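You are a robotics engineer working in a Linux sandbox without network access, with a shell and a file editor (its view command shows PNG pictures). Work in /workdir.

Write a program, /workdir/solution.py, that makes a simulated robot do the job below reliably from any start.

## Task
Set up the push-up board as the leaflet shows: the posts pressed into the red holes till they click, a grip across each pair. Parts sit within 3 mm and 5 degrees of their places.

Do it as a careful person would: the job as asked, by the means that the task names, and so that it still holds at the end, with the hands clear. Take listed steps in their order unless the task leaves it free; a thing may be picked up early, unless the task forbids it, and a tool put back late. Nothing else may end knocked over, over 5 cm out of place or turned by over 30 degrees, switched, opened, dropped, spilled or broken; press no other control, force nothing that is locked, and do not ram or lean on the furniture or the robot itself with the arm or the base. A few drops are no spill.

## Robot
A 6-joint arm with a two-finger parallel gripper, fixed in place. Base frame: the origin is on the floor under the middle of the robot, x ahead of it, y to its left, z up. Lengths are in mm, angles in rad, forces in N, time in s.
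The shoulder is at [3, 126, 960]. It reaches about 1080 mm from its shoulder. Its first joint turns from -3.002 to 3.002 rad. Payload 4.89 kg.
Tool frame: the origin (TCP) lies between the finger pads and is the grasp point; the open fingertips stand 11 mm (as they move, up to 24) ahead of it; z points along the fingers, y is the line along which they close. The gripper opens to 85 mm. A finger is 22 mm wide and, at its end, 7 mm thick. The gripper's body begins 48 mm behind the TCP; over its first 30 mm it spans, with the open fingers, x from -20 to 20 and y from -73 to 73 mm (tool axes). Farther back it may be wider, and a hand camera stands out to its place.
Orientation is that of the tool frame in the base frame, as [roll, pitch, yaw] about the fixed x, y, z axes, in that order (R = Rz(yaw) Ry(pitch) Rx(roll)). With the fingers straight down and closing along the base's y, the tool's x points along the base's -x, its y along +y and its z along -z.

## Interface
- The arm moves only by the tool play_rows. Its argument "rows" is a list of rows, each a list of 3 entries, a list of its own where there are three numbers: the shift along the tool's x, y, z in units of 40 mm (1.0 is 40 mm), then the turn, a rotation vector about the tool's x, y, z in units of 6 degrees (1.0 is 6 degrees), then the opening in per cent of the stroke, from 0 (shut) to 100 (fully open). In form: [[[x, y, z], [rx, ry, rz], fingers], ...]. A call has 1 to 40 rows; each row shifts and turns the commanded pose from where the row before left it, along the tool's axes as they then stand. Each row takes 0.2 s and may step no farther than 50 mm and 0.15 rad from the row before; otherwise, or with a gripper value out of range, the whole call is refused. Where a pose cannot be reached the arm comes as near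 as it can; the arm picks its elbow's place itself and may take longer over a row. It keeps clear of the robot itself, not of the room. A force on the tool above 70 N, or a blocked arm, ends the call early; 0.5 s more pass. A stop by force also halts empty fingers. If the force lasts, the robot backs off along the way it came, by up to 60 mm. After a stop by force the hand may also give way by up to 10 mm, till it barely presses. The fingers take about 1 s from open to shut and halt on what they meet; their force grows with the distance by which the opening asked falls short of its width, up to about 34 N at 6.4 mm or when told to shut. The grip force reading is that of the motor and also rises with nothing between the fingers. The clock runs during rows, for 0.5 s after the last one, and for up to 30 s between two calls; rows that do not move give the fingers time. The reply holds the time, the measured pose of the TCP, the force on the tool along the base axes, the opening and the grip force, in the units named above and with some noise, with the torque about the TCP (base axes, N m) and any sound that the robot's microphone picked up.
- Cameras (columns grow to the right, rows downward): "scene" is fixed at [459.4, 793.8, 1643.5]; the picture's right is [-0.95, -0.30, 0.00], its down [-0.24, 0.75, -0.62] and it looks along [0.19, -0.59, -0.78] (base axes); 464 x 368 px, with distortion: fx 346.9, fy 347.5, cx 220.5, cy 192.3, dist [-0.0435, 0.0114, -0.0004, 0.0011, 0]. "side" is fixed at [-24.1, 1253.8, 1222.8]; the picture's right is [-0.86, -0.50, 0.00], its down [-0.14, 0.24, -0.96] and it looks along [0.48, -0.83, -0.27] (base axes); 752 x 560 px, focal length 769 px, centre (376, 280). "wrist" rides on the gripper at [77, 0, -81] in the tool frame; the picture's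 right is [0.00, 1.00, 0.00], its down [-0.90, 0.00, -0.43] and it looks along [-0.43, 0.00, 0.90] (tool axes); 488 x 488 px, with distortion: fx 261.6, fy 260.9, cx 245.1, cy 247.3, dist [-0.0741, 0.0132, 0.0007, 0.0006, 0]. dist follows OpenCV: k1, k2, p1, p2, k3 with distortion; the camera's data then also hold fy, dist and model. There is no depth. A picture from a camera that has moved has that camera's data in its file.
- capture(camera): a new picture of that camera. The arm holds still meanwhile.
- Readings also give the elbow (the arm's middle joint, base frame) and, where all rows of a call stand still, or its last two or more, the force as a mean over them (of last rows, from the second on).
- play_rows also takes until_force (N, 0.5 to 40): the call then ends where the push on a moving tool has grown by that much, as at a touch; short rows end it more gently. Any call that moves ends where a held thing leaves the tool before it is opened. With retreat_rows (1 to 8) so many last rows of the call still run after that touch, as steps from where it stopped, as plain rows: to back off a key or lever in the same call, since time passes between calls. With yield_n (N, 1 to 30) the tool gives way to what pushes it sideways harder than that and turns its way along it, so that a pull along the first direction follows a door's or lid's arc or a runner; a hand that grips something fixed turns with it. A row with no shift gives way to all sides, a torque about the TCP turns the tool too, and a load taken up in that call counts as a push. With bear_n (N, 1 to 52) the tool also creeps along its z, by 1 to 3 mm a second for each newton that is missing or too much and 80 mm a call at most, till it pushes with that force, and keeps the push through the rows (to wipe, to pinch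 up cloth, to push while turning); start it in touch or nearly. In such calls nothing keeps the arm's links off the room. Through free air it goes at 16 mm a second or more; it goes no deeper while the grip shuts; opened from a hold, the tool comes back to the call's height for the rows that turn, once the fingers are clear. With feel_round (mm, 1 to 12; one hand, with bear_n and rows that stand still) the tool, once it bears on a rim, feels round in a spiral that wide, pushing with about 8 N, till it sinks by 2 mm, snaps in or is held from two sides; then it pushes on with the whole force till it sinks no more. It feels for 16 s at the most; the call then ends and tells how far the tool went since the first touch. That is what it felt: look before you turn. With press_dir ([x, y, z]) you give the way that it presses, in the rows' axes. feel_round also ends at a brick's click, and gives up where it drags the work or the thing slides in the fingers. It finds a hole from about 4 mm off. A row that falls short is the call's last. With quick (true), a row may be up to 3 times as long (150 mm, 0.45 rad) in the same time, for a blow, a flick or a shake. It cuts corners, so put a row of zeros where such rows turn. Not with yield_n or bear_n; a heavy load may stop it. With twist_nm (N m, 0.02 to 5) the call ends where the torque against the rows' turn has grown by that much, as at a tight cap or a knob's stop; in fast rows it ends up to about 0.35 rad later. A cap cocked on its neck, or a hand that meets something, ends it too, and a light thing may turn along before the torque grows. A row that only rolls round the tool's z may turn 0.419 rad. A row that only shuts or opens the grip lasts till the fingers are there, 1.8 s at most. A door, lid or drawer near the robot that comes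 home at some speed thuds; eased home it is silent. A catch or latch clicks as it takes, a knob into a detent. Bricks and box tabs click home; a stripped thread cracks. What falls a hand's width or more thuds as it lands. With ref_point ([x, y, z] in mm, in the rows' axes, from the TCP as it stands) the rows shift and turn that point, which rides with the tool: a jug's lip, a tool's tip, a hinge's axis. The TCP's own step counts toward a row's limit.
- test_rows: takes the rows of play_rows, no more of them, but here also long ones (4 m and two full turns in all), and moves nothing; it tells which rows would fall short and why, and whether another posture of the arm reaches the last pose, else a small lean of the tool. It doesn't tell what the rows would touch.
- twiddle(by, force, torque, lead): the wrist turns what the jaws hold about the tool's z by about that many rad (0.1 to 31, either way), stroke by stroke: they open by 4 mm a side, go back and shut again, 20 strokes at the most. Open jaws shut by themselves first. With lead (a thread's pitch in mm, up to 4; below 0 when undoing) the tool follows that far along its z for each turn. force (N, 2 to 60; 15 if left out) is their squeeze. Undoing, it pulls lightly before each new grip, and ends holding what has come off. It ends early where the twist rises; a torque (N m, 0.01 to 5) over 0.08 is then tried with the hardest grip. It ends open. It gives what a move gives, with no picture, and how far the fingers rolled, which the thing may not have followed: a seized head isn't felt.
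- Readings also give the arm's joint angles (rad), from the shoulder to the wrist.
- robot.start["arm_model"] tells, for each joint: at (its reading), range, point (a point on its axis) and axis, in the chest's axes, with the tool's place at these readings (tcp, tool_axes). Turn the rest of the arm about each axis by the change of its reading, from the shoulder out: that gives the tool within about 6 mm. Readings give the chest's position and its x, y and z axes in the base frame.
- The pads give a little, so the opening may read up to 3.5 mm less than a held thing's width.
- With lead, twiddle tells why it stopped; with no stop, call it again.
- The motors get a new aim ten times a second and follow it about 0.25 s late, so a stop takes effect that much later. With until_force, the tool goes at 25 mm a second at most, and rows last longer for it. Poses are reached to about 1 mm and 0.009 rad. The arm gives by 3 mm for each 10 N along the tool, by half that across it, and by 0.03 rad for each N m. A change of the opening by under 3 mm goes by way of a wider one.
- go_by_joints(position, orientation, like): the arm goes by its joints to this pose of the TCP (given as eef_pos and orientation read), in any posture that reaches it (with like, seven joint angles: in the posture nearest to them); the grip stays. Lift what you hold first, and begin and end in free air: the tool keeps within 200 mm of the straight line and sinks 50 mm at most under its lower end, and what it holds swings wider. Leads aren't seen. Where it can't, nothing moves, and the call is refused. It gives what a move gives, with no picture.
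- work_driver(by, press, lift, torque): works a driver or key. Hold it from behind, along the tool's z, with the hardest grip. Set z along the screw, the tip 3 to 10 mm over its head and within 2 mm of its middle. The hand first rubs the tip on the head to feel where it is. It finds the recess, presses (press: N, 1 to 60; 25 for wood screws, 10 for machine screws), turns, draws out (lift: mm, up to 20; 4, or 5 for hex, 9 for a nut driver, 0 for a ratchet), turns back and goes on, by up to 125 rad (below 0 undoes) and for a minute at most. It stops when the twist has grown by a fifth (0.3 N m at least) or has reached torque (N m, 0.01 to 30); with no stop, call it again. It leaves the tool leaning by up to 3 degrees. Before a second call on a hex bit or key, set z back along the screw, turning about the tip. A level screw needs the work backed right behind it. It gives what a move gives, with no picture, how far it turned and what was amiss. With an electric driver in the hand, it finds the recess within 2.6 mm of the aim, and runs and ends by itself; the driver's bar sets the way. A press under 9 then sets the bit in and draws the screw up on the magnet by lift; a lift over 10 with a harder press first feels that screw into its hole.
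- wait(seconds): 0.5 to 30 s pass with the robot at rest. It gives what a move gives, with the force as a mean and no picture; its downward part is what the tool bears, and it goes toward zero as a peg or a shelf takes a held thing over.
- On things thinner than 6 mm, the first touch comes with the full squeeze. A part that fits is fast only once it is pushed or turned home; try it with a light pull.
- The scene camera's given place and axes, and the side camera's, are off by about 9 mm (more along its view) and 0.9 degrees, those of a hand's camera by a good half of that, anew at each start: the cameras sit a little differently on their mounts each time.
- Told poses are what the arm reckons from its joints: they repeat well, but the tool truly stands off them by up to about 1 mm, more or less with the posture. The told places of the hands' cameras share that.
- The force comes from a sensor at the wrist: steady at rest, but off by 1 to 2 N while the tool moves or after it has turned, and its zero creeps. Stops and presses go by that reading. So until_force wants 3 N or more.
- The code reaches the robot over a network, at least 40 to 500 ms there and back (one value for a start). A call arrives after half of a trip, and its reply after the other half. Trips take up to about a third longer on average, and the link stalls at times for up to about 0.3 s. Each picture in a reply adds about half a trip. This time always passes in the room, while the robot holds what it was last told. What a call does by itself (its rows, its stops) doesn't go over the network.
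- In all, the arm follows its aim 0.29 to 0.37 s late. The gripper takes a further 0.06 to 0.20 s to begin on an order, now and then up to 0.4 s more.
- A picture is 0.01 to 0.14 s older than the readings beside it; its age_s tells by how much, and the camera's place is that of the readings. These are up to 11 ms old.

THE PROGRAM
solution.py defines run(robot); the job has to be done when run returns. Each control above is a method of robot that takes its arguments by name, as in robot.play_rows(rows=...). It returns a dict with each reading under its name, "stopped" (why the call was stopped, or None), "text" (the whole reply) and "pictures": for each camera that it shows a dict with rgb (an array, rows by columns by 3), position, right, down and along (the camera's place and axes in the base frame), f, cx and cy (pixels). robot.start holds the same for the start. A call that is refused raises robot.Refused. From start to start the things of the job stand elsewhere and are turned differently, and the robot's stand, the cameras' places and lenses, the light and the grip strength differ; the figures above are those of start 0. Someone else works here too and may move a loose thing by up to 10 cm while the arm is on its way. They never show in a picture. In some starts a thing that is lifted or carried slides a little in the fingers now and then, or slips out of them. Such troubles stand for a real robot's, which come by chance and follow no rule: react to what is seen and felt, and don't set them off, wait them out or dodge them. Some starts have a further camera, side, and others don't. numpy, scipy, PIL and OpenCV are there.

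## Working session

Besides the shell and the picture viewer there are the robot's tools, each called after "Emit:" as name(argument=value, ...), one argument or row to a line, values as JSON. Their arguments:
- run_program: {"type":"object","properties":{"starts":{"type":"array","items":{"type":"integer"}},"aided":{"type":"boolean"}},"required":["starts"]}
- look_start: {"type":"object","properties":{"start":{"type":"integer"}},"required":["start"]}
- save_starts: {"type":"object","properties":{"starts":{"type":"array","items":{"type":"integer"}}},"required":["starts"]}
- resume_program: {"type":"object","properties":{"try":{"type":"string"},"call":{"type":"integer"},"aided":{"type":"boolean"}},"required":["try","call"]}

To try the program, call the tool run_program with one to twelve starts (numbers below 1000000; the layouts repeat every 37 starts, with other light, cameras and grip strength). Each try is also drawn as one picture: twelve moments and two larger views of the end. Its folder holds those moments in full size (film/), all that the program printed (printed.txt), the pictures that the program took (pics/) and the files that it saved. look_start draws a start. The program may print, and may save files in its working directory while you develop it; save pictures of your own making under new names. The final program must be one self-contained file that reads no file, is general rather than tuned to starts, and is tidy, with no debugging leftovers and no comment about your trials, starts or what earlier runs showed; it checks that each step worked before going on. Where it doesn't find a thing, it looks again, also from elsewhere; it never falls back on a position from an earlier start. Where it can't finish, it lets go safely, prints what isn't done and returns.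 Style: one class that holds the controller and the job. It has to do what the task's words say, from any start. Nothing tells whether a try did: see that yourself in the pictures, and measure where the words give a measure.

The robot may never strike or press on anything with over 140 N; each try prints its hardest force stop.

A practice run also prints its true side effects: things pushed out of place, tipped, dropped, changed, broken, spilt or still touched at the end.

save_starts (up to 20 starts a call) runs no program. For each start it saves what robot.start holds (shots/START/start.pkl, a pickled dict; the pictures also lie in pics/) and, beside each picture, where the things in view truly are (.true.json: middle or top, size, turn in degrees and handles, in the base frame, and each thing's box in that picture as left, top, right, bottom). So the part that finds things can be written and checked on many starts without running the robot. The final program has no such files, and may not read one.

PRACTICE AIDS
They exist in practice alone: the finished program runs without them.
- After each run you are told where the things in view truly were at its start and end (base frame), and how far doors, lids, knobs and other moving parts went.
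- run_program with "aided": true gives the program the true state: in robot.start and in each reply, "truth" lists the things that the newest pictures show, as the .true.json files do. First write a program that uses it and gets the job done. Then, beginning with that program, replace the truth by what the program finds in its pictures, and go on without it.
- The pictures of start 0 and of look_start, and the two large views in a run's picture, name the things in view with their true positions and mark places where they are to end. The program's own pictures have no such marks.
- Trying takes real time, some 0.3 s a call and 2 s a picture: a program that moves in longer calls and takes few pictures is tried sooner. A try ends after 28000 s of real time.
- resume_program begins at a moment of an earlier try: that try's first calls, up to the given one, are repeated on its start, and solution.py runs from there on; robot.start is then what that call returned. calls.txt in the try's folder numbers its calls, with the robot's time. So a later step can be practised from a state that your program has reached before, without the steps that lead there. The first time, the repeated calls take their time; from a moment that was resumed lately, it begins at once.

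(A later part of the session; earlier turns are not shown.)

```bash
cd /workdir && cat src/f_job.py; cat t34.py
```

```text
# ---------------------------------------------------------------- the job

NOMINAL_BOARD_HEIGHT = 764.0    # a first guess; the height is then measured
# Where the hand goes to look round: place in the board's frame, yaw and lean.
FRONT_VIEWS = [((-60, -330, 305), 0, 0), ((-70, -60, 235), 0.5, -0.45),
               ((-110, 140, 235), -0.3, 0.2), ((-40, 340, 285), 0, 0)]
CORNER_VIEWS = [((170, 380, 210), -0.5, 0.1), ((-60, 300, 215), -1.57, -0.3), ((170, -400, 210), 0.3, 0.1)]
BLANK_SPOT = (-40, 0, 0)        # where the board has no holes
WIDE, NARROW = 56.0, 44.0       # openings with which the fingers go round a part
LIFT, HOVER = 45.0, 22.0
SEATED = 4.0                    # a part may seem this far over its seat and still be in
STILL_THERE = 0.3               # the least support for a part whose place is known
MAX_TRIES = 12


class BoardAssembler:
    """Controls the arm and does the job. A step that goes wrong raises RuntimeError."""

    def __init__(self, robot):
        self.robot = robot
        self.troubles = (RuntimeError, ValueError, cv2.error, robot.Refused)
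        self.random = np.random.default_rng(0)
        self.reading = robot.start
        self.aim = self.measured()
        self.opening = STROKE
        self.clicked = False
        self.arm = measure_arm(robot.start, self.aim)
        self.mount = inverse(self.aim) @ make_view(robot.start['pictures']['wrist']).told
        self.correction = np.eye(4)
        self.board = self.leaflet = self.rack = self.table_limits = None
        self.calibrated = self.mapped = False
        self.barred = np.empty((0, 3))
        self.loose = []
        self.held = None
        self.held_width = 0.0   # the opening when the held part was last seen
        self.mishaps = 0        # with the part that is held now
        self.touches = 0        # those of them in which it was halted on its way
        self.steps = leaflet_steps()

    # ------------------------------------------------------------ moving

    def measured(self):
        return pose(self.reading['eef_pos'],
                    Rotation.from_euler('xyz', self.reading['orientation']).as_matrix())

    def play(self, hands, **options):
        """Runs the hand through these poses. Tells whether it went all the way."""
        for first in range(0, len(hands), 40):
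            rows, aim = [], self.aim
            for hand in hands[first:first + 40]:
                step, aim = inverse(aim) @ hand, hand
                rows.append([(step[:3, 3] / 40).tolist(), (np.degrees(rotation_vector(step)) / 6).tolist(),
                             float(100 * self.opening / STROKE)])
            self.reading = self.robot.play_rows(rows=rows, **options)
            text = self.reading['text']
            self.clicked |= any(line.startswith('heard') and ('snap' in line or 'click' in line)
                                for line in text.splitlines())
            if 'out of reach' in text:
                self.bar(hands)
            halted = bool(self.reading['stopped']) or 'out of reach' in text
            self.aim = aim if options and not halted and 'bear_n' not in options else self.measured()
            if halted:
                return False
        return True

    def bar(self, hands):
        """Notes where the wrist could not go on this way, so that later ways keep off it."""
        wrists = arm_balls(self.arm, np.array([*hands, self.measured()]))[0][:, 0]
        nearest = np.linalg.norm(wrists[:-1] - wrists[-1], axis=1).argmin()
        self.barred = np.r_[self.barred, wrists[None, min(nearest + 1, len(hands) - 1)]]

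    def follow(self, hands, **options):
        if not self.play(hands, **options):
            raise RuntimeError((self.reading['stopped'] or 'the arm fell short').split(';')[0])

    def line(self, *corners, step=30.0):
        """Poses along straight lines from where the hand is."""
        ends = [self.aim, *corners]
        return np.concatenate([sweep(self.arm, start, end, step, straight=True)
                               for start, end in zip(ends, ends[1:])])

    def set_fingers(self, opening):
        self.opening = opening
        self.play([self.aim] * 2)

    def holds(self, kind):
        return abs(self.reading['opening'] - kind.width) < 6 and self.reading['finger_force'] > 10

    def check_grasp(self):
        if not self.holds(self.held.kind):
            raise RuntimeError(f'the {self.held.kind.name} slipped out of the fingers')

    def load_bottom(self):
        return apply(self.aim, outline_of(self.held))[:, 2].min()

    # ------------------------------------------------------------ the room

    @property
    def table_height(self):
        return self.board[2, 3] - BOARD_SIZE[2]

    def placed(self):
        return [make_part(step.kind, self.board @ step.seat) for step in self.steps if step.done]

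    def obstacles(self, skip=None):
        """Rounded boxes: pose, half size, rounding, and what a mm of room from each is worth."""
        boxes = [(pose((self.table_height - 500) * Z), (3000, 3000, 500), 0, 4),
                 (self.board @ pose(-BOARD_SIZE[2] / 2 * Z), BOARD_SIZE / 2, 0, 3)]
        if self.leaflet is not None:
            sheet, foot = np.array([LEAFLET_WIDTH / 2, LEAFLET_LENGTH / 2, 60]), LEAFLET_DEPTH / 2
            boxes += [(pose((self.table_limits[1] - 500) * Y), (3000, 500, 3000), 12, 1),
                      (self.leaflet @ leaflet_sheet() @ pose(sheet * [0, 1, 1]), sheet, 4, 1),
                      (self.leaflet @ pose(foot * X), (foot, sheet[0], 3), 2, 2)]
        if self.rack is not None:
            boxes.append((self.rack, RACK_HALF, 1, 2))
        return boxes + [(part.frame @ pose(part.kind.middle), part.kind.half, part.kind.rounding, 1)
                        for part in self.loose + self.placed() if part is not skip]

    def distances(self, points, skip=None):
        """From these points to each obstacle, along a new last axis."""
        return np.stack([box_distance(apply(inverse(frame), points), half) - rounding
                         for frame, half, rounding, _ in self.obstacles(skip)], -1)

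    def gaps(self, hands, opening, load=None, skip=None):
        """How far arm, hand and load stay from each obstacle at each pose; below 0 is no good."""
        hands = np.reshape(hands, (-1, 4, 4))
        balls = gripper_balls(opening)
        if load is not None:
            balls = np.r_[balls, np.c_[apply(load.frame, load.kind.balls[:, :3]), load.kind.balls[:, 3]]]
        links, radii, spare = arm_balls(self.arm, hands)
        centres = np.concatenate(
            [hands[:, None, :3, 3] + balls[:, :3] @ hands[:, :3, :3].transpose(0, 2, 1), links], 1)
        gaps = (self.distances(centres, skip) - np.r_[balls[:, 3], radii][:, None]).min(1)
        gaps *= [worth for *_, worth in self.obstacles(skip)]
        from_barred = np.linalg.norm(links[:, :1] - self.barred, axis=2) - 25
        roll_left = self.arm.roll_limit - np.abs(wrist_roll(self.arm, hands))
        return np.c_[gaps, 3 * spare - 15, 2 * body_room(self.arm, links), from_barred, 300 * roll_left]

    def over_table(self, points):
        """How far inside the table's open edges these points lie."""
        front, _, high = self.table_limits
        return np.minimum(points[..., 0] - front, high - points[..., 1])

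    def ground(self, points):
        """The height of the board or table under these points."""
        inside = (np.abs(apply(inverse(self.board), points)[..., :2]) < BOARD_SIZE[:2] / 2).all(-1)
        return self.table_height + BOARD_SIZE[2] * inside

    # ------------------------------------------------------------ planning

    def way_cost(self, corners):
        """A way's length; with a load, more where that is high up or near the table's edge."""
        ends = np.array([corner[:3, 3] for corner in corners])
        weights = 1.0
        if self.held is not None:
            points = np.linspace(ends[:-1], ends[1:], 12)
            hanging = -(outline_of(self.held) @ corners[0][2, :3]).min()
            fall = np.maximum(points[..., 2] - hanging - self.ground(points), 0)
            weights = ((1 + fall / 20) * (1 + 6 * np.exp(-self.over_table(points) / 60))).mean(0)
        return (np.linalg.norm(np.diff(ends, axis=0), axis=1) * weights).sum()

    def hops(self, start, end):
        """Ways from one pose to another, straight or over the top, as (cost, corners), best first."""
        ways = [[start, end]]
        for rise, inward in product((0, 30, 60, 100, 160, 240), (0, 0.8)):
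            level = max(start[2, 3], end[2, 3]) + rise
            raised = [pose((level - hand[2, 3]) * (Z + inward * unit((self.arm.base - hand[:3, 3]) * [1, 1, 0])))
                      @ hand for hand in (start, end) if level > hand[2, 3] + 1]
            if raised:
                ways.append([start, *raised, end])
        return sorted(((self.way_cost(way), way) for way in ways), key=lambda hop: hop[0])

    def route(self, start, target, margin):
        """The corners of the best way that keeps this margin, or near its ends, what they have."""
        width = self.held.kind.width if self.held else self.opening
        ends = np.array([start, target])
        at_ends = self.gaps(ends, width, self.held)

        def free(corners):
            hands = np.concatenate([sweep(self.arm, *leg, 15) for leg in zip(corners, corners[1:])])
            away = np.linalg.norm(hands[:, None, :3, 3] - ends[:, :3, 3], axis=2)
            wanted = np.minimum((at_ends - 3 + margin / 150 * away[..., None]).min(1), margin)
            return (self.gaps(hands, width, self.held) >= wanted).all()

        def best_hop(one, other, limit):
            return next(((cost, corners[1:]) for cost, corners in self.hops(one, other)
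                         if cost < limit and free(corners)), (np.inf, []))

        least, best = best_hop(start, target, np.inf)
        direct = sweep(self.arm, start, target, 20)
        aside = unit(np.cross(Z, (target - start)[:3, 3]))
        vias = [pose(detour * aside) @ direct[int(share * (len(direct) - 1))] for share, detour
                in product((0.15, 0.3, 0.45, 0.6, 0.8), (0, 40, -40, 85, -85, 130, -130, 190, -190))]
        if self.held:
            vias = [pose((ends[:, 2, 3].min() - via[2, 3]) * Z) @ via for via in vias]
        for via in sorted(vias, key=lambda via: self.way_cost([start, via, target])):
            if self.way_cost([start, via, target]) < 0.9 * least and free([via, via]):
                cost, first = best_hop(start, via, least)
                more, second = best_hop(via, target, least - cost)
                if cost + more < 0.9 * least:
                    least, best = cost + more, first + second
        return best

    def legs(self, start, target, margin, step):
        """The poses along each leg of a free way."""
        corners = self.route(start, target, margin) or self.route(start, target, margin / 3)
        if not corners:
            raise RuntimeError('no free way for the arm')
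        return [sweep(self.arm, *leg, step) for leg in zip([start, *corners], corners)]

    def lowered(self, hands, margin):
        """The way with the load as close over the table or board as there is room for."""
        drops = np.arange(0, 130, 3.0)
        tried = np.array([pose(-drop * Z) for drop in drops]) @ hands[:, None]
        gaps = self.gaps(tried, self.held.kind.width, self.held).reshape(len(hands), len(drops), -1)
        fits = (gaps >= np.minimum(gaps[:, :1], margin)).all(2)
        fits[-1, 1:] = False
        floors = hands[:, 2, 3] - drops[np.cumprod(fits, 1).sum(1) - 1]
        run = np.r_[0, np.linalg.norm(np.diff(hands[:, :2, 3], axis=0), axis=1).cumsum()]
        low = hands.copy()
        low[:, 2, 3] = np.minimum((floors - 1.5 * np.abs(run[:, None] - run)).max(1), hands[:, 2, 3])
        return low

    def travel(self, target):
        """Goes to the target with room on all sides."""
        legs = self.legs(self.aim, target, 35, 40)
        self.follow(np.concatenate([np.r_[leg, leg[-1:]] for leg in legs])[:-1])

    def carry(self, target):
        """Takes the load there low and gently, a stretch at a time; halts where it touches or slides.

        After repeated touches it goes high and wide, for something unseen is then in the way.
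        """
        wary = self.touches > 1
        lift, margin = (POST_LENGTH + HOVER, 45) if wary else (LIFT, 22)
        start = pose(max(self.table_height + lift - self.load_bottom(), 0) * Z) @ self.aim
        way = np.concatenate([start[None], *self.legs(start, target, margin, 10)])
        way = way if wary else self.lowered(way, margin)
        for stretch in (self.line(way[0], step=10), *np.split(way[1:], range(8, len(way) - 1, 8))):
            went = self.play(stretch, until_force=6)
            self.check_grasp()
            if not went:
                self.touches += 1
                raise RuntimeError(f'the {self.held.kind.name} was halted on its way')
            if abs(self.reading['opening'] - self.held_width) > 0.9:
                raise RuntimeError(f'the {self.held.kind.name} has slid in the fingers')

    def awkwardness(self, stages, openings, skip=None):
        """A cost for each way of passing through the stages; infinite where one doesn't fit."""
        room = np.min([self.gaps(hands, opening, skip=skip).min(1) for hands, opening in zip(stages, openings)], 0)
        spare = np.min([arm_balls(self.arm, hands)[2] for hands in stages], 0)
        cost = (1.5 * np.maximum(20 - room, 0) + 0.5 * np.maximum(35 - spare, 0)
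                + 3 * np.abs(wrist_roll(self.arm, stages[0])))
        return np.where(room > 2, cost, np.inf)

    def lead_in(self, hands, part):
        """The poses from which the open hand comes to these grasps: aloft, and just before."""
        before = hands @ pose(-40 * Z)
        balls = gripper_balls(WIDE)
        lowest = (before[:, 2, 3:] + before[:, 2, :3] @ balls[:, :3].T - balls[:, 3]).min(1)
        clear = max(self.table_height + POST_LENGTH, outline_of(part)[:, 2].max()) + 14
        aloft = before.copy()
        aloft[:, 2, 3] += np.maximum(clear - lowest, 0)
        return aloft, before

    def grasp_costs(self, part, hands, opening):
        aloft, before = self.lead_in(hands, part)
        stages = [hands, (hands + before) / 2, before, (before + aloft) / 2, aloft, hands, pose(LIFT * Z) @ hands]
        return self.awkwardness(stages, [opening] * 5 + [part.kind.width] * 2, skip=part)

    def placing_costs(self, kind, hands, skip=None):
        stages = [hands, pose(LIFT * Z) @ hands, hands @ pose(-40 * Z)]
        lean = np.arccos(np.clip(-hands[:, 2, 2], -1, 1))
        return np.where(lean < 1.1, 30 * lean + self.awkwardness(stages, [NARROW, kind.width, NARROW], skip), np.inf)

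    def best_placing(self, kind, in_hand, seat, skip=None):
        """The cost and the hand's pose with which a part held like this best goes to its seat."""
        hands = np.array([seat @ turn(Z, spin) @ inverse(in_hand) for spin in kind.spins])
< truncated lines 281-455 >
... [other for other in others + kept + self.placed() if other.kind in (kind, GRIP)]
                    if part.score > kind.likely and not any(overlap(part, other) for other in known):
                        kept.append(part)
                self.loose = others + kept[:self.wanted(kind)]

    def survey(self):
        """Looks over the whole table, and again from elsewhere while parts are missing or in doubt."""
        views = [self.look()] if self.calibrated else []
        before = [self.aim] + [part.frame for part in self.loose]
        self.opening = STROKE
        views += self.look_from(FRONT_VIEWS)
        if not self.calibrated:
            self.map_room(views)
        views += self.look_from(CORNER_VIEWS)
        self.map_room(views)
        self.calibrated = True
        self.find_parts(views)
        for _ in range(2):
            if not (self.all_found(POST) and self.all_found(GRIP)):
                sure = [part.frame for part in self.loose if part.score > part.kind.sure]
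                hints = [frame[:3, 3] for frame in before + [part.frame for part in self.loose]
                         if all(np.linalg.norm((frame - other)[:3, 3]) > 20 for other in sure)]
                views += self.look_from(self.new_vantages(views, hints))
                self.find_parts(views)
        self.mapped = True

    def check_part(self, part, view):
        """Updates a loose part's pose from a close view."""
        seen = locate([view], part.kind, part.frame, 6)
        if seen.score < STILL_THERE:
            raise RuntimeError(f'the {part.kind.name} is not where it was seen')
        part.frame = seen.frame

    def check_board(self, view):
        """The board's pose as the rings in a close view show it."""
        load = [apply(view.hand, outline_of(self.held))] if self.held else []
        view = masked(view, load + [outline_of(part) for part in self.placed() + self.loose])
        about = pose((*view.hand[:2, 3], self.board[2, 3]))
        board = fit_pose([view], board_edges, self.board, [4, 4, 0.7, 0, 0, 0.01], about, (8, 6, 4, 3, 2, 1.5))
        share, count = support([view], board_edges, board)
        if share < 0.4 and count > 25:
            self.mapped = False
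            raise RuntimeError('the board is not where it was seen')
        return board

    def check_held(self, view):
        """Updates how the held part sits between the fingers."""
        kind = self.held.kind
        seen = locate_held(view, kind, squeezed(kind, self.held.frame))
        if seen.score < 0.2:
            raise RuntimeError(f'the {kind.name} is not seen in the fingers')
        self.held = make_part(kind, inverse(view.hand) @ seen.frame, seen.score)
        self.held_width = self.reading['opening']

    def check_seated(self, step):
        """Looks whether a part that has been let go sits in its place."""
        view, kind = self.look(), step.kind
        seat = self.check_board(view) @ step.seat
        seen = locate([view], kind, seat, 6, free=True)
        error = inverse(seat) @ seen.frame
        if (seen.score < STILL_THERE or abs(kind.axis @ error[:3, :3] @ kind.axis) < np.cos(0.09)
                or np.linalg.norm(middle_of(kind, error) - kind.middle) > 6):
            step.done = False
            raise RuntimeError(f'the {kind.name} does not sit in its place')

    # ------------------------------------------------------------ handling

    def take(self, grasp):
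        """Brings the fingers round a part and closes them on it."""
        part, kind = grasp.part, grasp.part.kind
        relative = inverse(part.frame) @ grasp.hand
        self.opening = grasp.opening
        self.travel(self.lead_in(grasp.hand[None], part)[0][0])
        view = self.look()
        self.check_part(part, view)
        hand = part.frame @ relative
        if kind is GRIP and not stands(kind, part.frame):
            part.frame = read_roll(view, part.frame)
        if on_its_side(part):       # a hold on its upper half leaves room to tip it
            tips = apply(hand, fingertip(kind.width) * Z)[2]
            hand[2, 3] += max(self.ground(part.frame[:3, 3]) + GRIP_HALF[2] + 2 - tips, 0)
        if self.gaps(hand, grasp.opening, skip=part).min() < -3:
            raise RuntimeError(f'no room to take the {kind.name}')
        if not self.play(self.line(self.lead_in(hand[None], part)[1][0], hand, step=8), until_force=8):
            if np.linalg.norm((self.aim - hand)[:3, 3]) > 5:
                raise RuntimeError(f'the fingers met something on their way to the {kind.name}')
            self.follow(self.line(pose(2 * Z) @ self.aim))
        self.check_part(part, self.look())
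        self.set_fingers(0)
        if not self.holds(kind):
            raise RuntimeError(f'the fingers did not close on the {kind.name}')
        self.loose = [other for other in self.loose if other is not part]
        self.held = make_part(kind, squeezed(kind, inverse(self.aim) @ part.frame))
        self.held_width, self.mishaps, self.touches = self.reading['opening'], 0, 0

    def let_go(self):
        """Opens the fingers and draws the hand back. Gives the part as it was left."""
        part = make_part(self.held.kind, self.measured() @ self.held.frame)
        self.held = None
        self.set_fingers(NARROW)
        aloft, before = self.lead_in(self.aim[None], part)
        self.follow(self.line(before[0], aloft[0], step=15))
        return part

    def put_down(self, depth):
        """Lowers the held part till it touches, by this much at most, and leaves it there."""
        self.play(self.line(pose(-depth * Z) @ self.aim, step=3), until_force=4)
        part = self.let_go()
        self.loose.append(part)
        self.mapped &= not on_its_side(part)

    def set_down(self, seat=None):
        """Sets the held part down on a free spot, or after many mishaps, right where it is."""
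        if self.mishaps < 6:
            self.carry(pose(HOVER * Z) @ self.resting_hand(seat))
            self.put_down(HOVER + 12)
        else:
            self.mapped = False
            self.put_down(self.load_bottom() - self.table_height + 12)

    def line_up(self, step):
        """Brings the held part just over its seat. Gives the hand's pose with the part home."""
        kind = step.kind
        above = pose((kind.depth + HOVER) * Z)
        home = self.best_placing(kind, self.held.frame, self.board @ step.seat)[1]
        self.carry(above @ home)
        for _ in range(4):
            view = self.look()
            self.check_held(view)
            seat = self.check_board(view) @ step.seat
            now = inverse(seat) @ view.hand @ self.held.frame
            spin = np.arctan2(now[1, 0] - now[0, 1], now[0, 0] + now[1, 1])
            home = seat @ turn(Z, spin if kind is POST else np.pi * np.round(spin / np.pi)) @ inverse(self.held.frame)
            if self.gaps(home, kind.width).min() < -3:
                raise RuntimeError(f'the {kind.name} cannot be put in as it is held')
            change = inverse(view.hand) @ above @ home
            if np.linalg.norm(change[:3, 3]) < 4 and np.linalg.norm(rotation_vector(change)) < 0.04:
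                self.aim = view.hand
                return home
            self.follow(self.line(above @ home, step=10))
        raise RuntimeError(f'the {kind.name} does not stay put in the fingers')

    def press(self, home, level, force):
        """Presses toward home till the force is felt. Tells how far over its level the part stays."""
        def short():
            return middle_of(self.held.kind, self.measured() @ self.held.frame)[2] - level

        self.play(self.line(pose(-0.7 * force * Z) @ home, step=4), until_force=force)
        self.check_grasp()
        if short() > SEATED and not self.clicked:   # it may be in, and have slid in the fingers
            self.check_held(self.look())
        return short()

    def is_fast(self):
        """Tries the held post with a light pull."""
        start = self.measured()
        self.follow(self.line(start, start))
        before = self.reading['ft_force'][2]
        self.follow(self.line(pose(3 * Z) @ start, pose(3 * Z) @ start))
        pull = min(before, 0) - self.reading['ft_force'][2]
        self.follow(self.line(start))
        return pull > 3

    def press_home(self, kind, home):
        """Presses the held part into its seat; a post has to click, or else prove fast."""
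        self.clicked = False
        level = middle_of(kind, home @ self.held.frame)[2]
        short = self.press(home, level, kind.force)
        if short > 0.5 * kind.depth and self.mishaps and not self.clicked:
            self.play([self.aim] * 3, bear_n=10, feel_round=4, press_dir=(-self.aim[2, :3]).tolist())
            home = pose((self.aim - home)[:3, 3] * [1, 1, 0]) @ home
            short = self.press(home, level, kind.force)
        if kind is POST and short < 0.5 * kind.depth and not self.clicked:
            short = self.press(home, level, 2 * kind.force)
        if not (short < SEATED if kind is GRIP else self.clicked or self.is_fast()):
            self.play(self.line(pose((kind.depth + 10 - short) * Z) @ self.aim, step=3), until_force=6)
            raise RuntimeError(f'the {kind.name} did not go home')

    # ------------------------------------------------------------ the steps

    def in_hole(self, part, step):
        return part.kind is POST and np.linalg.norm((part.frame - self.board @ step.seat)[:3, 3]) < 12

    def choose_grasp(self, step):
        """Which part to take for a step and how; those farthest from the last seat go first."""
        parts = [part for part in self.loose if part.kind is step.kind]
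        parts = ([part for part in parts if self.in_hole(part, step)]
                 or [part for part in parts if not any(self.in_hole(part, other) for other in self.steps)])
        if not parts:
            step.tries += 3     # a few searches are enough
            raise RuntimeError(f'no loose {step.kind.name} is to be seen')
        last = (self.board @ self.steps[-1].seat)[:3, 3]
        for seat in (self.board @ step.seat, None):
            grasp = min((self.best_grasp(part, seat) for part in parts),
                        key=lambda grasp: grasp.cost - 0.25 * np.linalg.norm(grasp.part.frame[:3, 3] - last))
            if np.isfinite(grasp.cost):
                return grasp
        raise RuntimeError(f'there is no room to take a {step.kind.name}')

    def do_step(self, step):
        """Does a step, or else sets its part down in a better way for the next try."""
        kind, seat, home = step.kind, self.board @ step.seat, None
        if self.held is None:
            grasp = self.choose_grasp(step)
            self.take(grasp)
            if self.in_hole(grasp.part, step):
                home = pose((seat - grasp.part.frame)[2, 3] * Z) @ self.aim
        if home is None:
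            if self.mishaps > 2 or not np.isfinite(self.best_placing(kind, self.held.frame, seat)[0]):
                self.set_down(seat)
                return
            home = self.line_up(step)
            self.follow(self.line(pose((kind.depth + 5) * Z) @ home, step=10))
        self.press_home(kind, home)
        self.let_go()
        step.done = True
        self.check_seated(step)

    def recover(self):
        """After trouble: keeps a part that is still held, else clears the hand to look round anew."""
        self.play([self.aim])
        if self.held is not None and self.holds(self.held.kind):
            self.mishaps += 1
            self.play(self.line(pose(15 * Z) @ self.aim, step=5))
            return
        self.held, self.mapped = None, False
        if self.opening < NARROW:
            self.set_fingers(NARROW)
        if self.aim[2, 3] < self.table_height + 170:
            self.play(self.line(self.aim @ pose(-30 * Z), step=15))
            self.play(self.line(pose(50 * Z) @ self.aim, step=15))

    def attempt(self, name, action, *arguments):
        try:
            action(*arguments)
        except self.troubles as trouble:
            print(f'{name}: {trouble}')
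            self.recover()

    def work_on(self, step):
        if self.held is not None and self.mishaps < 4:
            self.check_held(self.look())
        if self.held is not None and not (self.mapped and self.held.kind is step.kind):
            self.set_down()
        if not self.mapped:
            self.survey()
        self.do_step(step)

    def inspect(self, step):
        """Looks once more at a grip that was put on earlier."""
        self.travel(self.board @ pose(90 * Z) @ step.seat @ DOWN)
        self.check_seated(step)

    def next_step(self):
        return next((step for step in self.steps if not step.done and step.tries < MAX_TRIES
                     and all(need.done for need in step.needs)), None)

    def withdraw(self):
        """Sets down whatever is still held and lifts the hand clear."""
        for _ in range(MAX_TRIES):
            if self.held is not None:
                self.attempt('setting down', self.set_down)
        self.look_from(FRONT_VIEWS[2:3])

    def run(self):
        try:
            self.find_board()
            while self.next_step() is not None:
                while (step := self.next_step()) is not None:
                    step.tries += 1
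                    self.attempt(step.name, self.work_on, step)
                for step in self.steps[:-1]:
                    if step.done and step.kind is GRIP and self.held is None:
                        self.attempt(step.name, self.inspect, step)
            self.withdraw()
        except self.troubles as trouble:
            print(trouble)
        undone = [step.name for step in self.steps if not step.done]
        print('not done: ' + ', '.join(undone) if undone else 'the board is set up')


def run(robot):
    BoardAssembler(robot).run()
from lib import *
import os
for n in sorted(int(x) for x in os.listdir('shots')):
    st=pickle.load(open(f'shots/{n}/start.pkl','rb'))
    S={k:spot_board(make_view(p),764) for k,p in st['pictures'].items()}
    b,c=max(S.values(),key=lambda s:s[1])
    tb=[t for k in (n,) for t in truth(k) if 'board' in t['name']]
    err=(b[:2,3]-tb[0]['centre'][:2]).round() if tb and b is not None else None
    J=BoardAssembler(SimpleNamespace(start=st,Refused=KeyError)); J.board=b
    r=J.route(J.aim,J.hand_at(*FRONT_VIEWS[0]),35)
    if len(r)!=1 or S['scene'][1]<9 or err is None or abs(err).max()>35: print(n,{k:int(s[1]) for k,s in S.items()},err,[c[:3,3].round().tolist() for c in [J.aim]+r])
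st=pickle.load(open(f'shots/204/start.pkl','rb'))
for az in (80,90,100,110,120):
  for r in (400,450,520,620):
    J=BoardAssembler(SimpleNamespace(start=st,Refused=KeyError)); J.board=pose((530,100,764))
    J.aim=pose((60+r*np.cos(np.radians(az)),r*np.sin(np.radians(az)),1000))@DOWN
    print(az,r,J.gaps(J.aim,85).min().round(),[[c[:3,3].round().astype(int).tolist() for c in J.route(J.aim,J.hand_at(*FRONT_VIEWS[0]),m)] for m in (35,12)])
```

```bash
cd /workdir && sed -n 278,460p src/f_job.py
```

```text
    def best_placing(self, kind, in_hand, seat, skip=None):
        """The cost and the hand's pose with which a part held like this best goes to its seat."""
        hands = np.array([seat @ turn(Z, spin) @ inverse(in_hand) for spin in kind.spins])
        costs = self.placing_costs(kind, hands, skip)
        return costs.min(), hands[costs.argmin()]

    def best_grasp(self, part, seat=None):
        """The best grasp of a part; with a seat, one from which the part can go there."""
        hands, extra = grasps(part.kind, part.frame)
        best = SimpleNamespace(cost=np.inf, part=part)
        placings = {}
        for opening, penalty in ((WIDE, 0), (NARROW, 20)):
            costs = self.grasp_costs(part, hands, opening) + extra + penalty if penalty < best.cost else []
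            for index in np.argsort(costs):
                cost, in_hand = costs[index], squeezed(part.kind, inverse(hands[index]) @ part.frame)
                if cost >= best.cost:
                    break
                if seat is not None:
                    key = tuple(np.round(in_hand, 1).ravel())
                    if key not in placings:
                        placings[key] = self.best_placing(part.kind, in_hand, seat, part)[0]
                    cost += placings[key]
                if cost < best.cost:
                    best = SimpleNamespace(cost=cost, part=part, hand=hands[index], opening=opening)
        return best

    def resting_hand(self, seat=None):
        """The hand's pose that sets the held part down where it can best be taken for its seat."""
        kind = self.held.kind
        front, low, high = self.table_limits
        spots = level_grid((front + 110, front + 400, low + 120, high - 110), self.table_height, 45).reshape(-1, 3)
        spots = spots[np.argsort(np.linalg.norm(spots - self.aim[:3, 3], axis=1))]
        spots = spots[self.distances(spots + 15 * Z)[:, 1:].min(1) > 80][:6]
        blank = apply(self.board, BLANK_SPOT)
        if self.distances(blank + 15 * Z)[2:].min() > 80:
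            spots = np.r_[blank[None], spots]
        in_hand = squeezed(kind, self.held.frame)
        for spot in spots:
            rests = pose(spot) @ np.array(resting(kind, in_hand))
            costs = self.placing_costs(kind, rests @ inverse(in_hand))
            for index in np.flatnonzero(np.isfinite(costs)):
                part = make_part(kind, rests[index])
                if seat is not None and not on_its_side(part):
                    costs[index] += self.best_grasp(part, seat).cost
            if np.isfinite(costs.min()):
                return rests[costs.argmin()] @ inverse(in_hand)
        raise RuntimeError(f'no place to set the {kind.name} down')

    # ------------------------------------------------------------ looking

    def look(self):
        view = make_view(self.robot.capture(camera='wrist')['pictures']['wrist'])
        view.hand = view.told @ inverse(self.mount)
        view.pose = view.told @ self.correction
        hide_gripper(view, view.hand, self.reading['opening'])
        return view

    def hand_at(self, place, yaw, lean):
        return self.board @ pose(place, yaw * Z) @ turn(Y, -lean) @ DOWN

    def look_from(self, vantages):
        """Pictures from places over the board, drawn in toward the robot where need be."""
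        views = []
        for vantage in vantages:
            hand = self.hand_at(*vantage)
            inward = unit((self.arm.base - hand[:3, 3]) * [1, 1, 0])
            for shift in range(0, 300, 25):
                nearer = pose(shift * inward) @ hand
                if self.gaps(nearer, self.opening).min() > 30:
                    self.travel(nearer)
                    views.append(self.look())
                    break
        return views

    def new_vantages(self, views, hints, count=4):
        """Places to look from: for the spots near the hints, and for those that the views missed."""
        front, low, high = self.table_limits
        area = (front + 30, front + TABLE_DEPTH, low + 30, high)
        spots = level_grid(area, self.table_height, 35).reshape(-1, 3)
        points = spots[:, None] + box_corners((-15, -15, 0), (15, 15, POST_LENGTH))

        def sight(view, camera):
            """How well a part on each spot shows from there: whole, near by and from its side."""
            view = masked(SimpleNamespace(**{**vars(view), 'pose': camera}), [leaflet_hull(self.leaflet)])
            shown = sample(view.free, project(view, points), cv2.INTER_NEAREST).mean(1)
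            rays = spots - camera[:3, 3]
            return (shown ** 2 * np.interp(np.linalg.norm(rays, axis=1), (300, 650), (0.7, 0))
                    * np.interp(np.linalg.norm(rays[:, :2], axis=1), (0, 160), (0.3, 1)))

        nearest = np.linalg.norm((spots[:, None] - hints)[..., :2], axis=2).min(1)
        need = 0.3 * np.prod([1 - sight(view, view.pose) for view in views], 0) + np.exp(-nearest / 90)
        draws = self.random.uniform((-170, -520, 160, -np.pi, -0.45), (280, 420, 280, np.pi, 0.45), (1200, 5))
        vantages = [(draw[:3], *draw[3:]) for draw in draws]
        hands = np.array([self.hand_at(*vantage) for vantage in vantages])
        roomy = np.flatnonzero(self.gaps(hands, STROKE).min(1) > 40)
        sights = np.array([sight(views[-1], hand @ self.mount) for hand in hands[roomy]])
        chosen = []
        for _ in range(count):
            best = (sights @ need ** 2).argmax()
            need *= 1 - sights[best]
            chosen.append(vantages[roomy[best]])
        return sorted(chosen, key=lambda vantage: vantage[0][1])

    def find_board(self):
        """The board's rough pose, from the first pictures or else from over the table."""
        sightings = [spot_board(make_view(picture), NOMINAL_BOARD_HEIGHT)
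                     for picture in self.robot.start['pictures'].values()]
        for bearing in (0.4, 0.0, -0.4, 0.8):
            if max(count for _, count in sightings) < 7:
                arc = np.linspace(heading(self.aim[:3, 3] - self.arm.base), bearing, 6)
                places = circle(self.arm.base + 190 * Z, 480, arc)[0]
                self.follow(self.line(*(pose(place) @ DOWN for place in places)))
                sightings.append(spot_board(self.look(), NOMINAL_BOARD_HEIGHT))
        self.board = max(sightings, key=lambda sighting: sighting[1])[0]
        if self.board is None:
            raise RuntimeError('the board is not to be seen')

    def map_room(self, views):
        """Finds the board, the table's edges, the leaflet and the rack."""
        board, count = max((spot_board(view, self.board[2, 3]) for view in views),
                           key=lambda sighting: sighting[1])
        if not count:
            raise RuntimeError('the board is not to be seen')
        if self.calibrated:
            self.board = fit_pose(views, board_edges, board, [5, 5, 0, 0, 0, 0.02])
        else:
            self.correction, self.board = calibrate(views, board)
            for view in views:
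                view.pose = view.told @ self.correction
        self.table_limits = front, low, high = table_edges(views, self.board)
        self.rack = spot_rack(views, (front, front + TABLE_DEPTH, low, high), self.table_height)
        stances = [pose(self.table_height * Z, angle * Z) for angle in np.arange(-0.24, 0.25, 0.03)]
        area = (self.board[0, 3] + 60, front + TABLE_DEPTH - 100, low + 300, high - 100)
        rough = scan(views, leaflet_edges, stances, area, self.table_height + 60, 1, blur=1.5)[0]
        self.leaflet = fit_pose(views, leaflet_edges, rough, [8, 8, 0, 0, 0, 0.03])

    def wanted(self, kind):
        """How many parts of a kind should be lying loose."""
        return sum(step.kind is kind and not step.done for step in self.steps)

    def all_found(self, kind):
        return sum(part.kind is kind and part.score > kind.sure for part in self.loose) >= self.wanted(kind)

    def rough_poses(self, views, kind):
        """Lists of places where a part may be, the likeliest ways for it to rest first."""
        front, low, high = self.table_limits
        table, top = self.table_height, self.board[2, 3]
        corners = apply(self.board, box_corners(-BOARD_SIZE / 2 - 50, BOARD_SIZE / 2 + 50))
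        whole, board = (front, front + TABLE_DEPTH, low, high), np.c_[corners.min(0), corners.max(0)][:2].ravel()
        if kind is GRIP:
            yield [rough for height, view in product((table, top), views)
                   for rough in spot_grips(view, height + GRIP_HALF[2])]
            yield [self.board @ pose(7 * Z) @ step.seat for step in self.steps if step.kind is GRIP]
            searches = [(whole, lying(kind, table)[:12]), (board, lying(kind, top)[:12]),
                        (board, lying(kind, table + 14, tilt=0.2))]
        else:
            yield scan(views, kind.edges, [pose((table + 2) * Z)], whole, table + 46, 14, step=3.0)
            yield [self.board @ pose(ring - 15 * Z) for ring in RINGS]
            searches = [(board, [pose(top * Z)]), (whole, lying(kind, table)), (board, lying(kind, top)),
                        (board, lying(kind, table + 12, tilt=0.3) + lying(kind, table + 12, tilt=-0.3))]
        for area, stances in searches:
            yield scan(views, kind.edges, stances, area, middle_of(kind, stances[0])[2], 14 if kind is POST else 5)

    def find_parts(self, views):
        """Makes the list of loose parts anew: the best finds that don't overlap, as many as are due."""
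        views = [masked(view, [leaflet_hull(self.leaflet)]) for view in views]
        before, self.loose = self.loose, []
        for kind in (GRIP, POST):
            others, finds = self.loose, []
            searches = chain([[part.frame for part in before if part.kind is kind]], self.rough_poses(views, kind))
            while not self.all_found(kind) and (roughs := next(searches, None)) is not None:
                finds += [recognise(views, kind, rough) for rough in roughs
                          if rough[0, 3] < self.table_limits[0] + TABLE_DEPTH
                          and not any(overlap(make_part(kind, rough), part) for part in self.loose
                                      if part.score > part.kind.sure)]
                kept = []
                for part in sorted(finds, key=lambda part: -part.score):
                    known = [other for other in others + kept + self.placed() if other.kind in (kind, GRIP)]
                    if part.score > kind.likely and not any(overlap(part, other) for other in known):
                        kept.append(part)
                self.loose = others + kept[:self.wanted(kind)]

    def survey(self):
```

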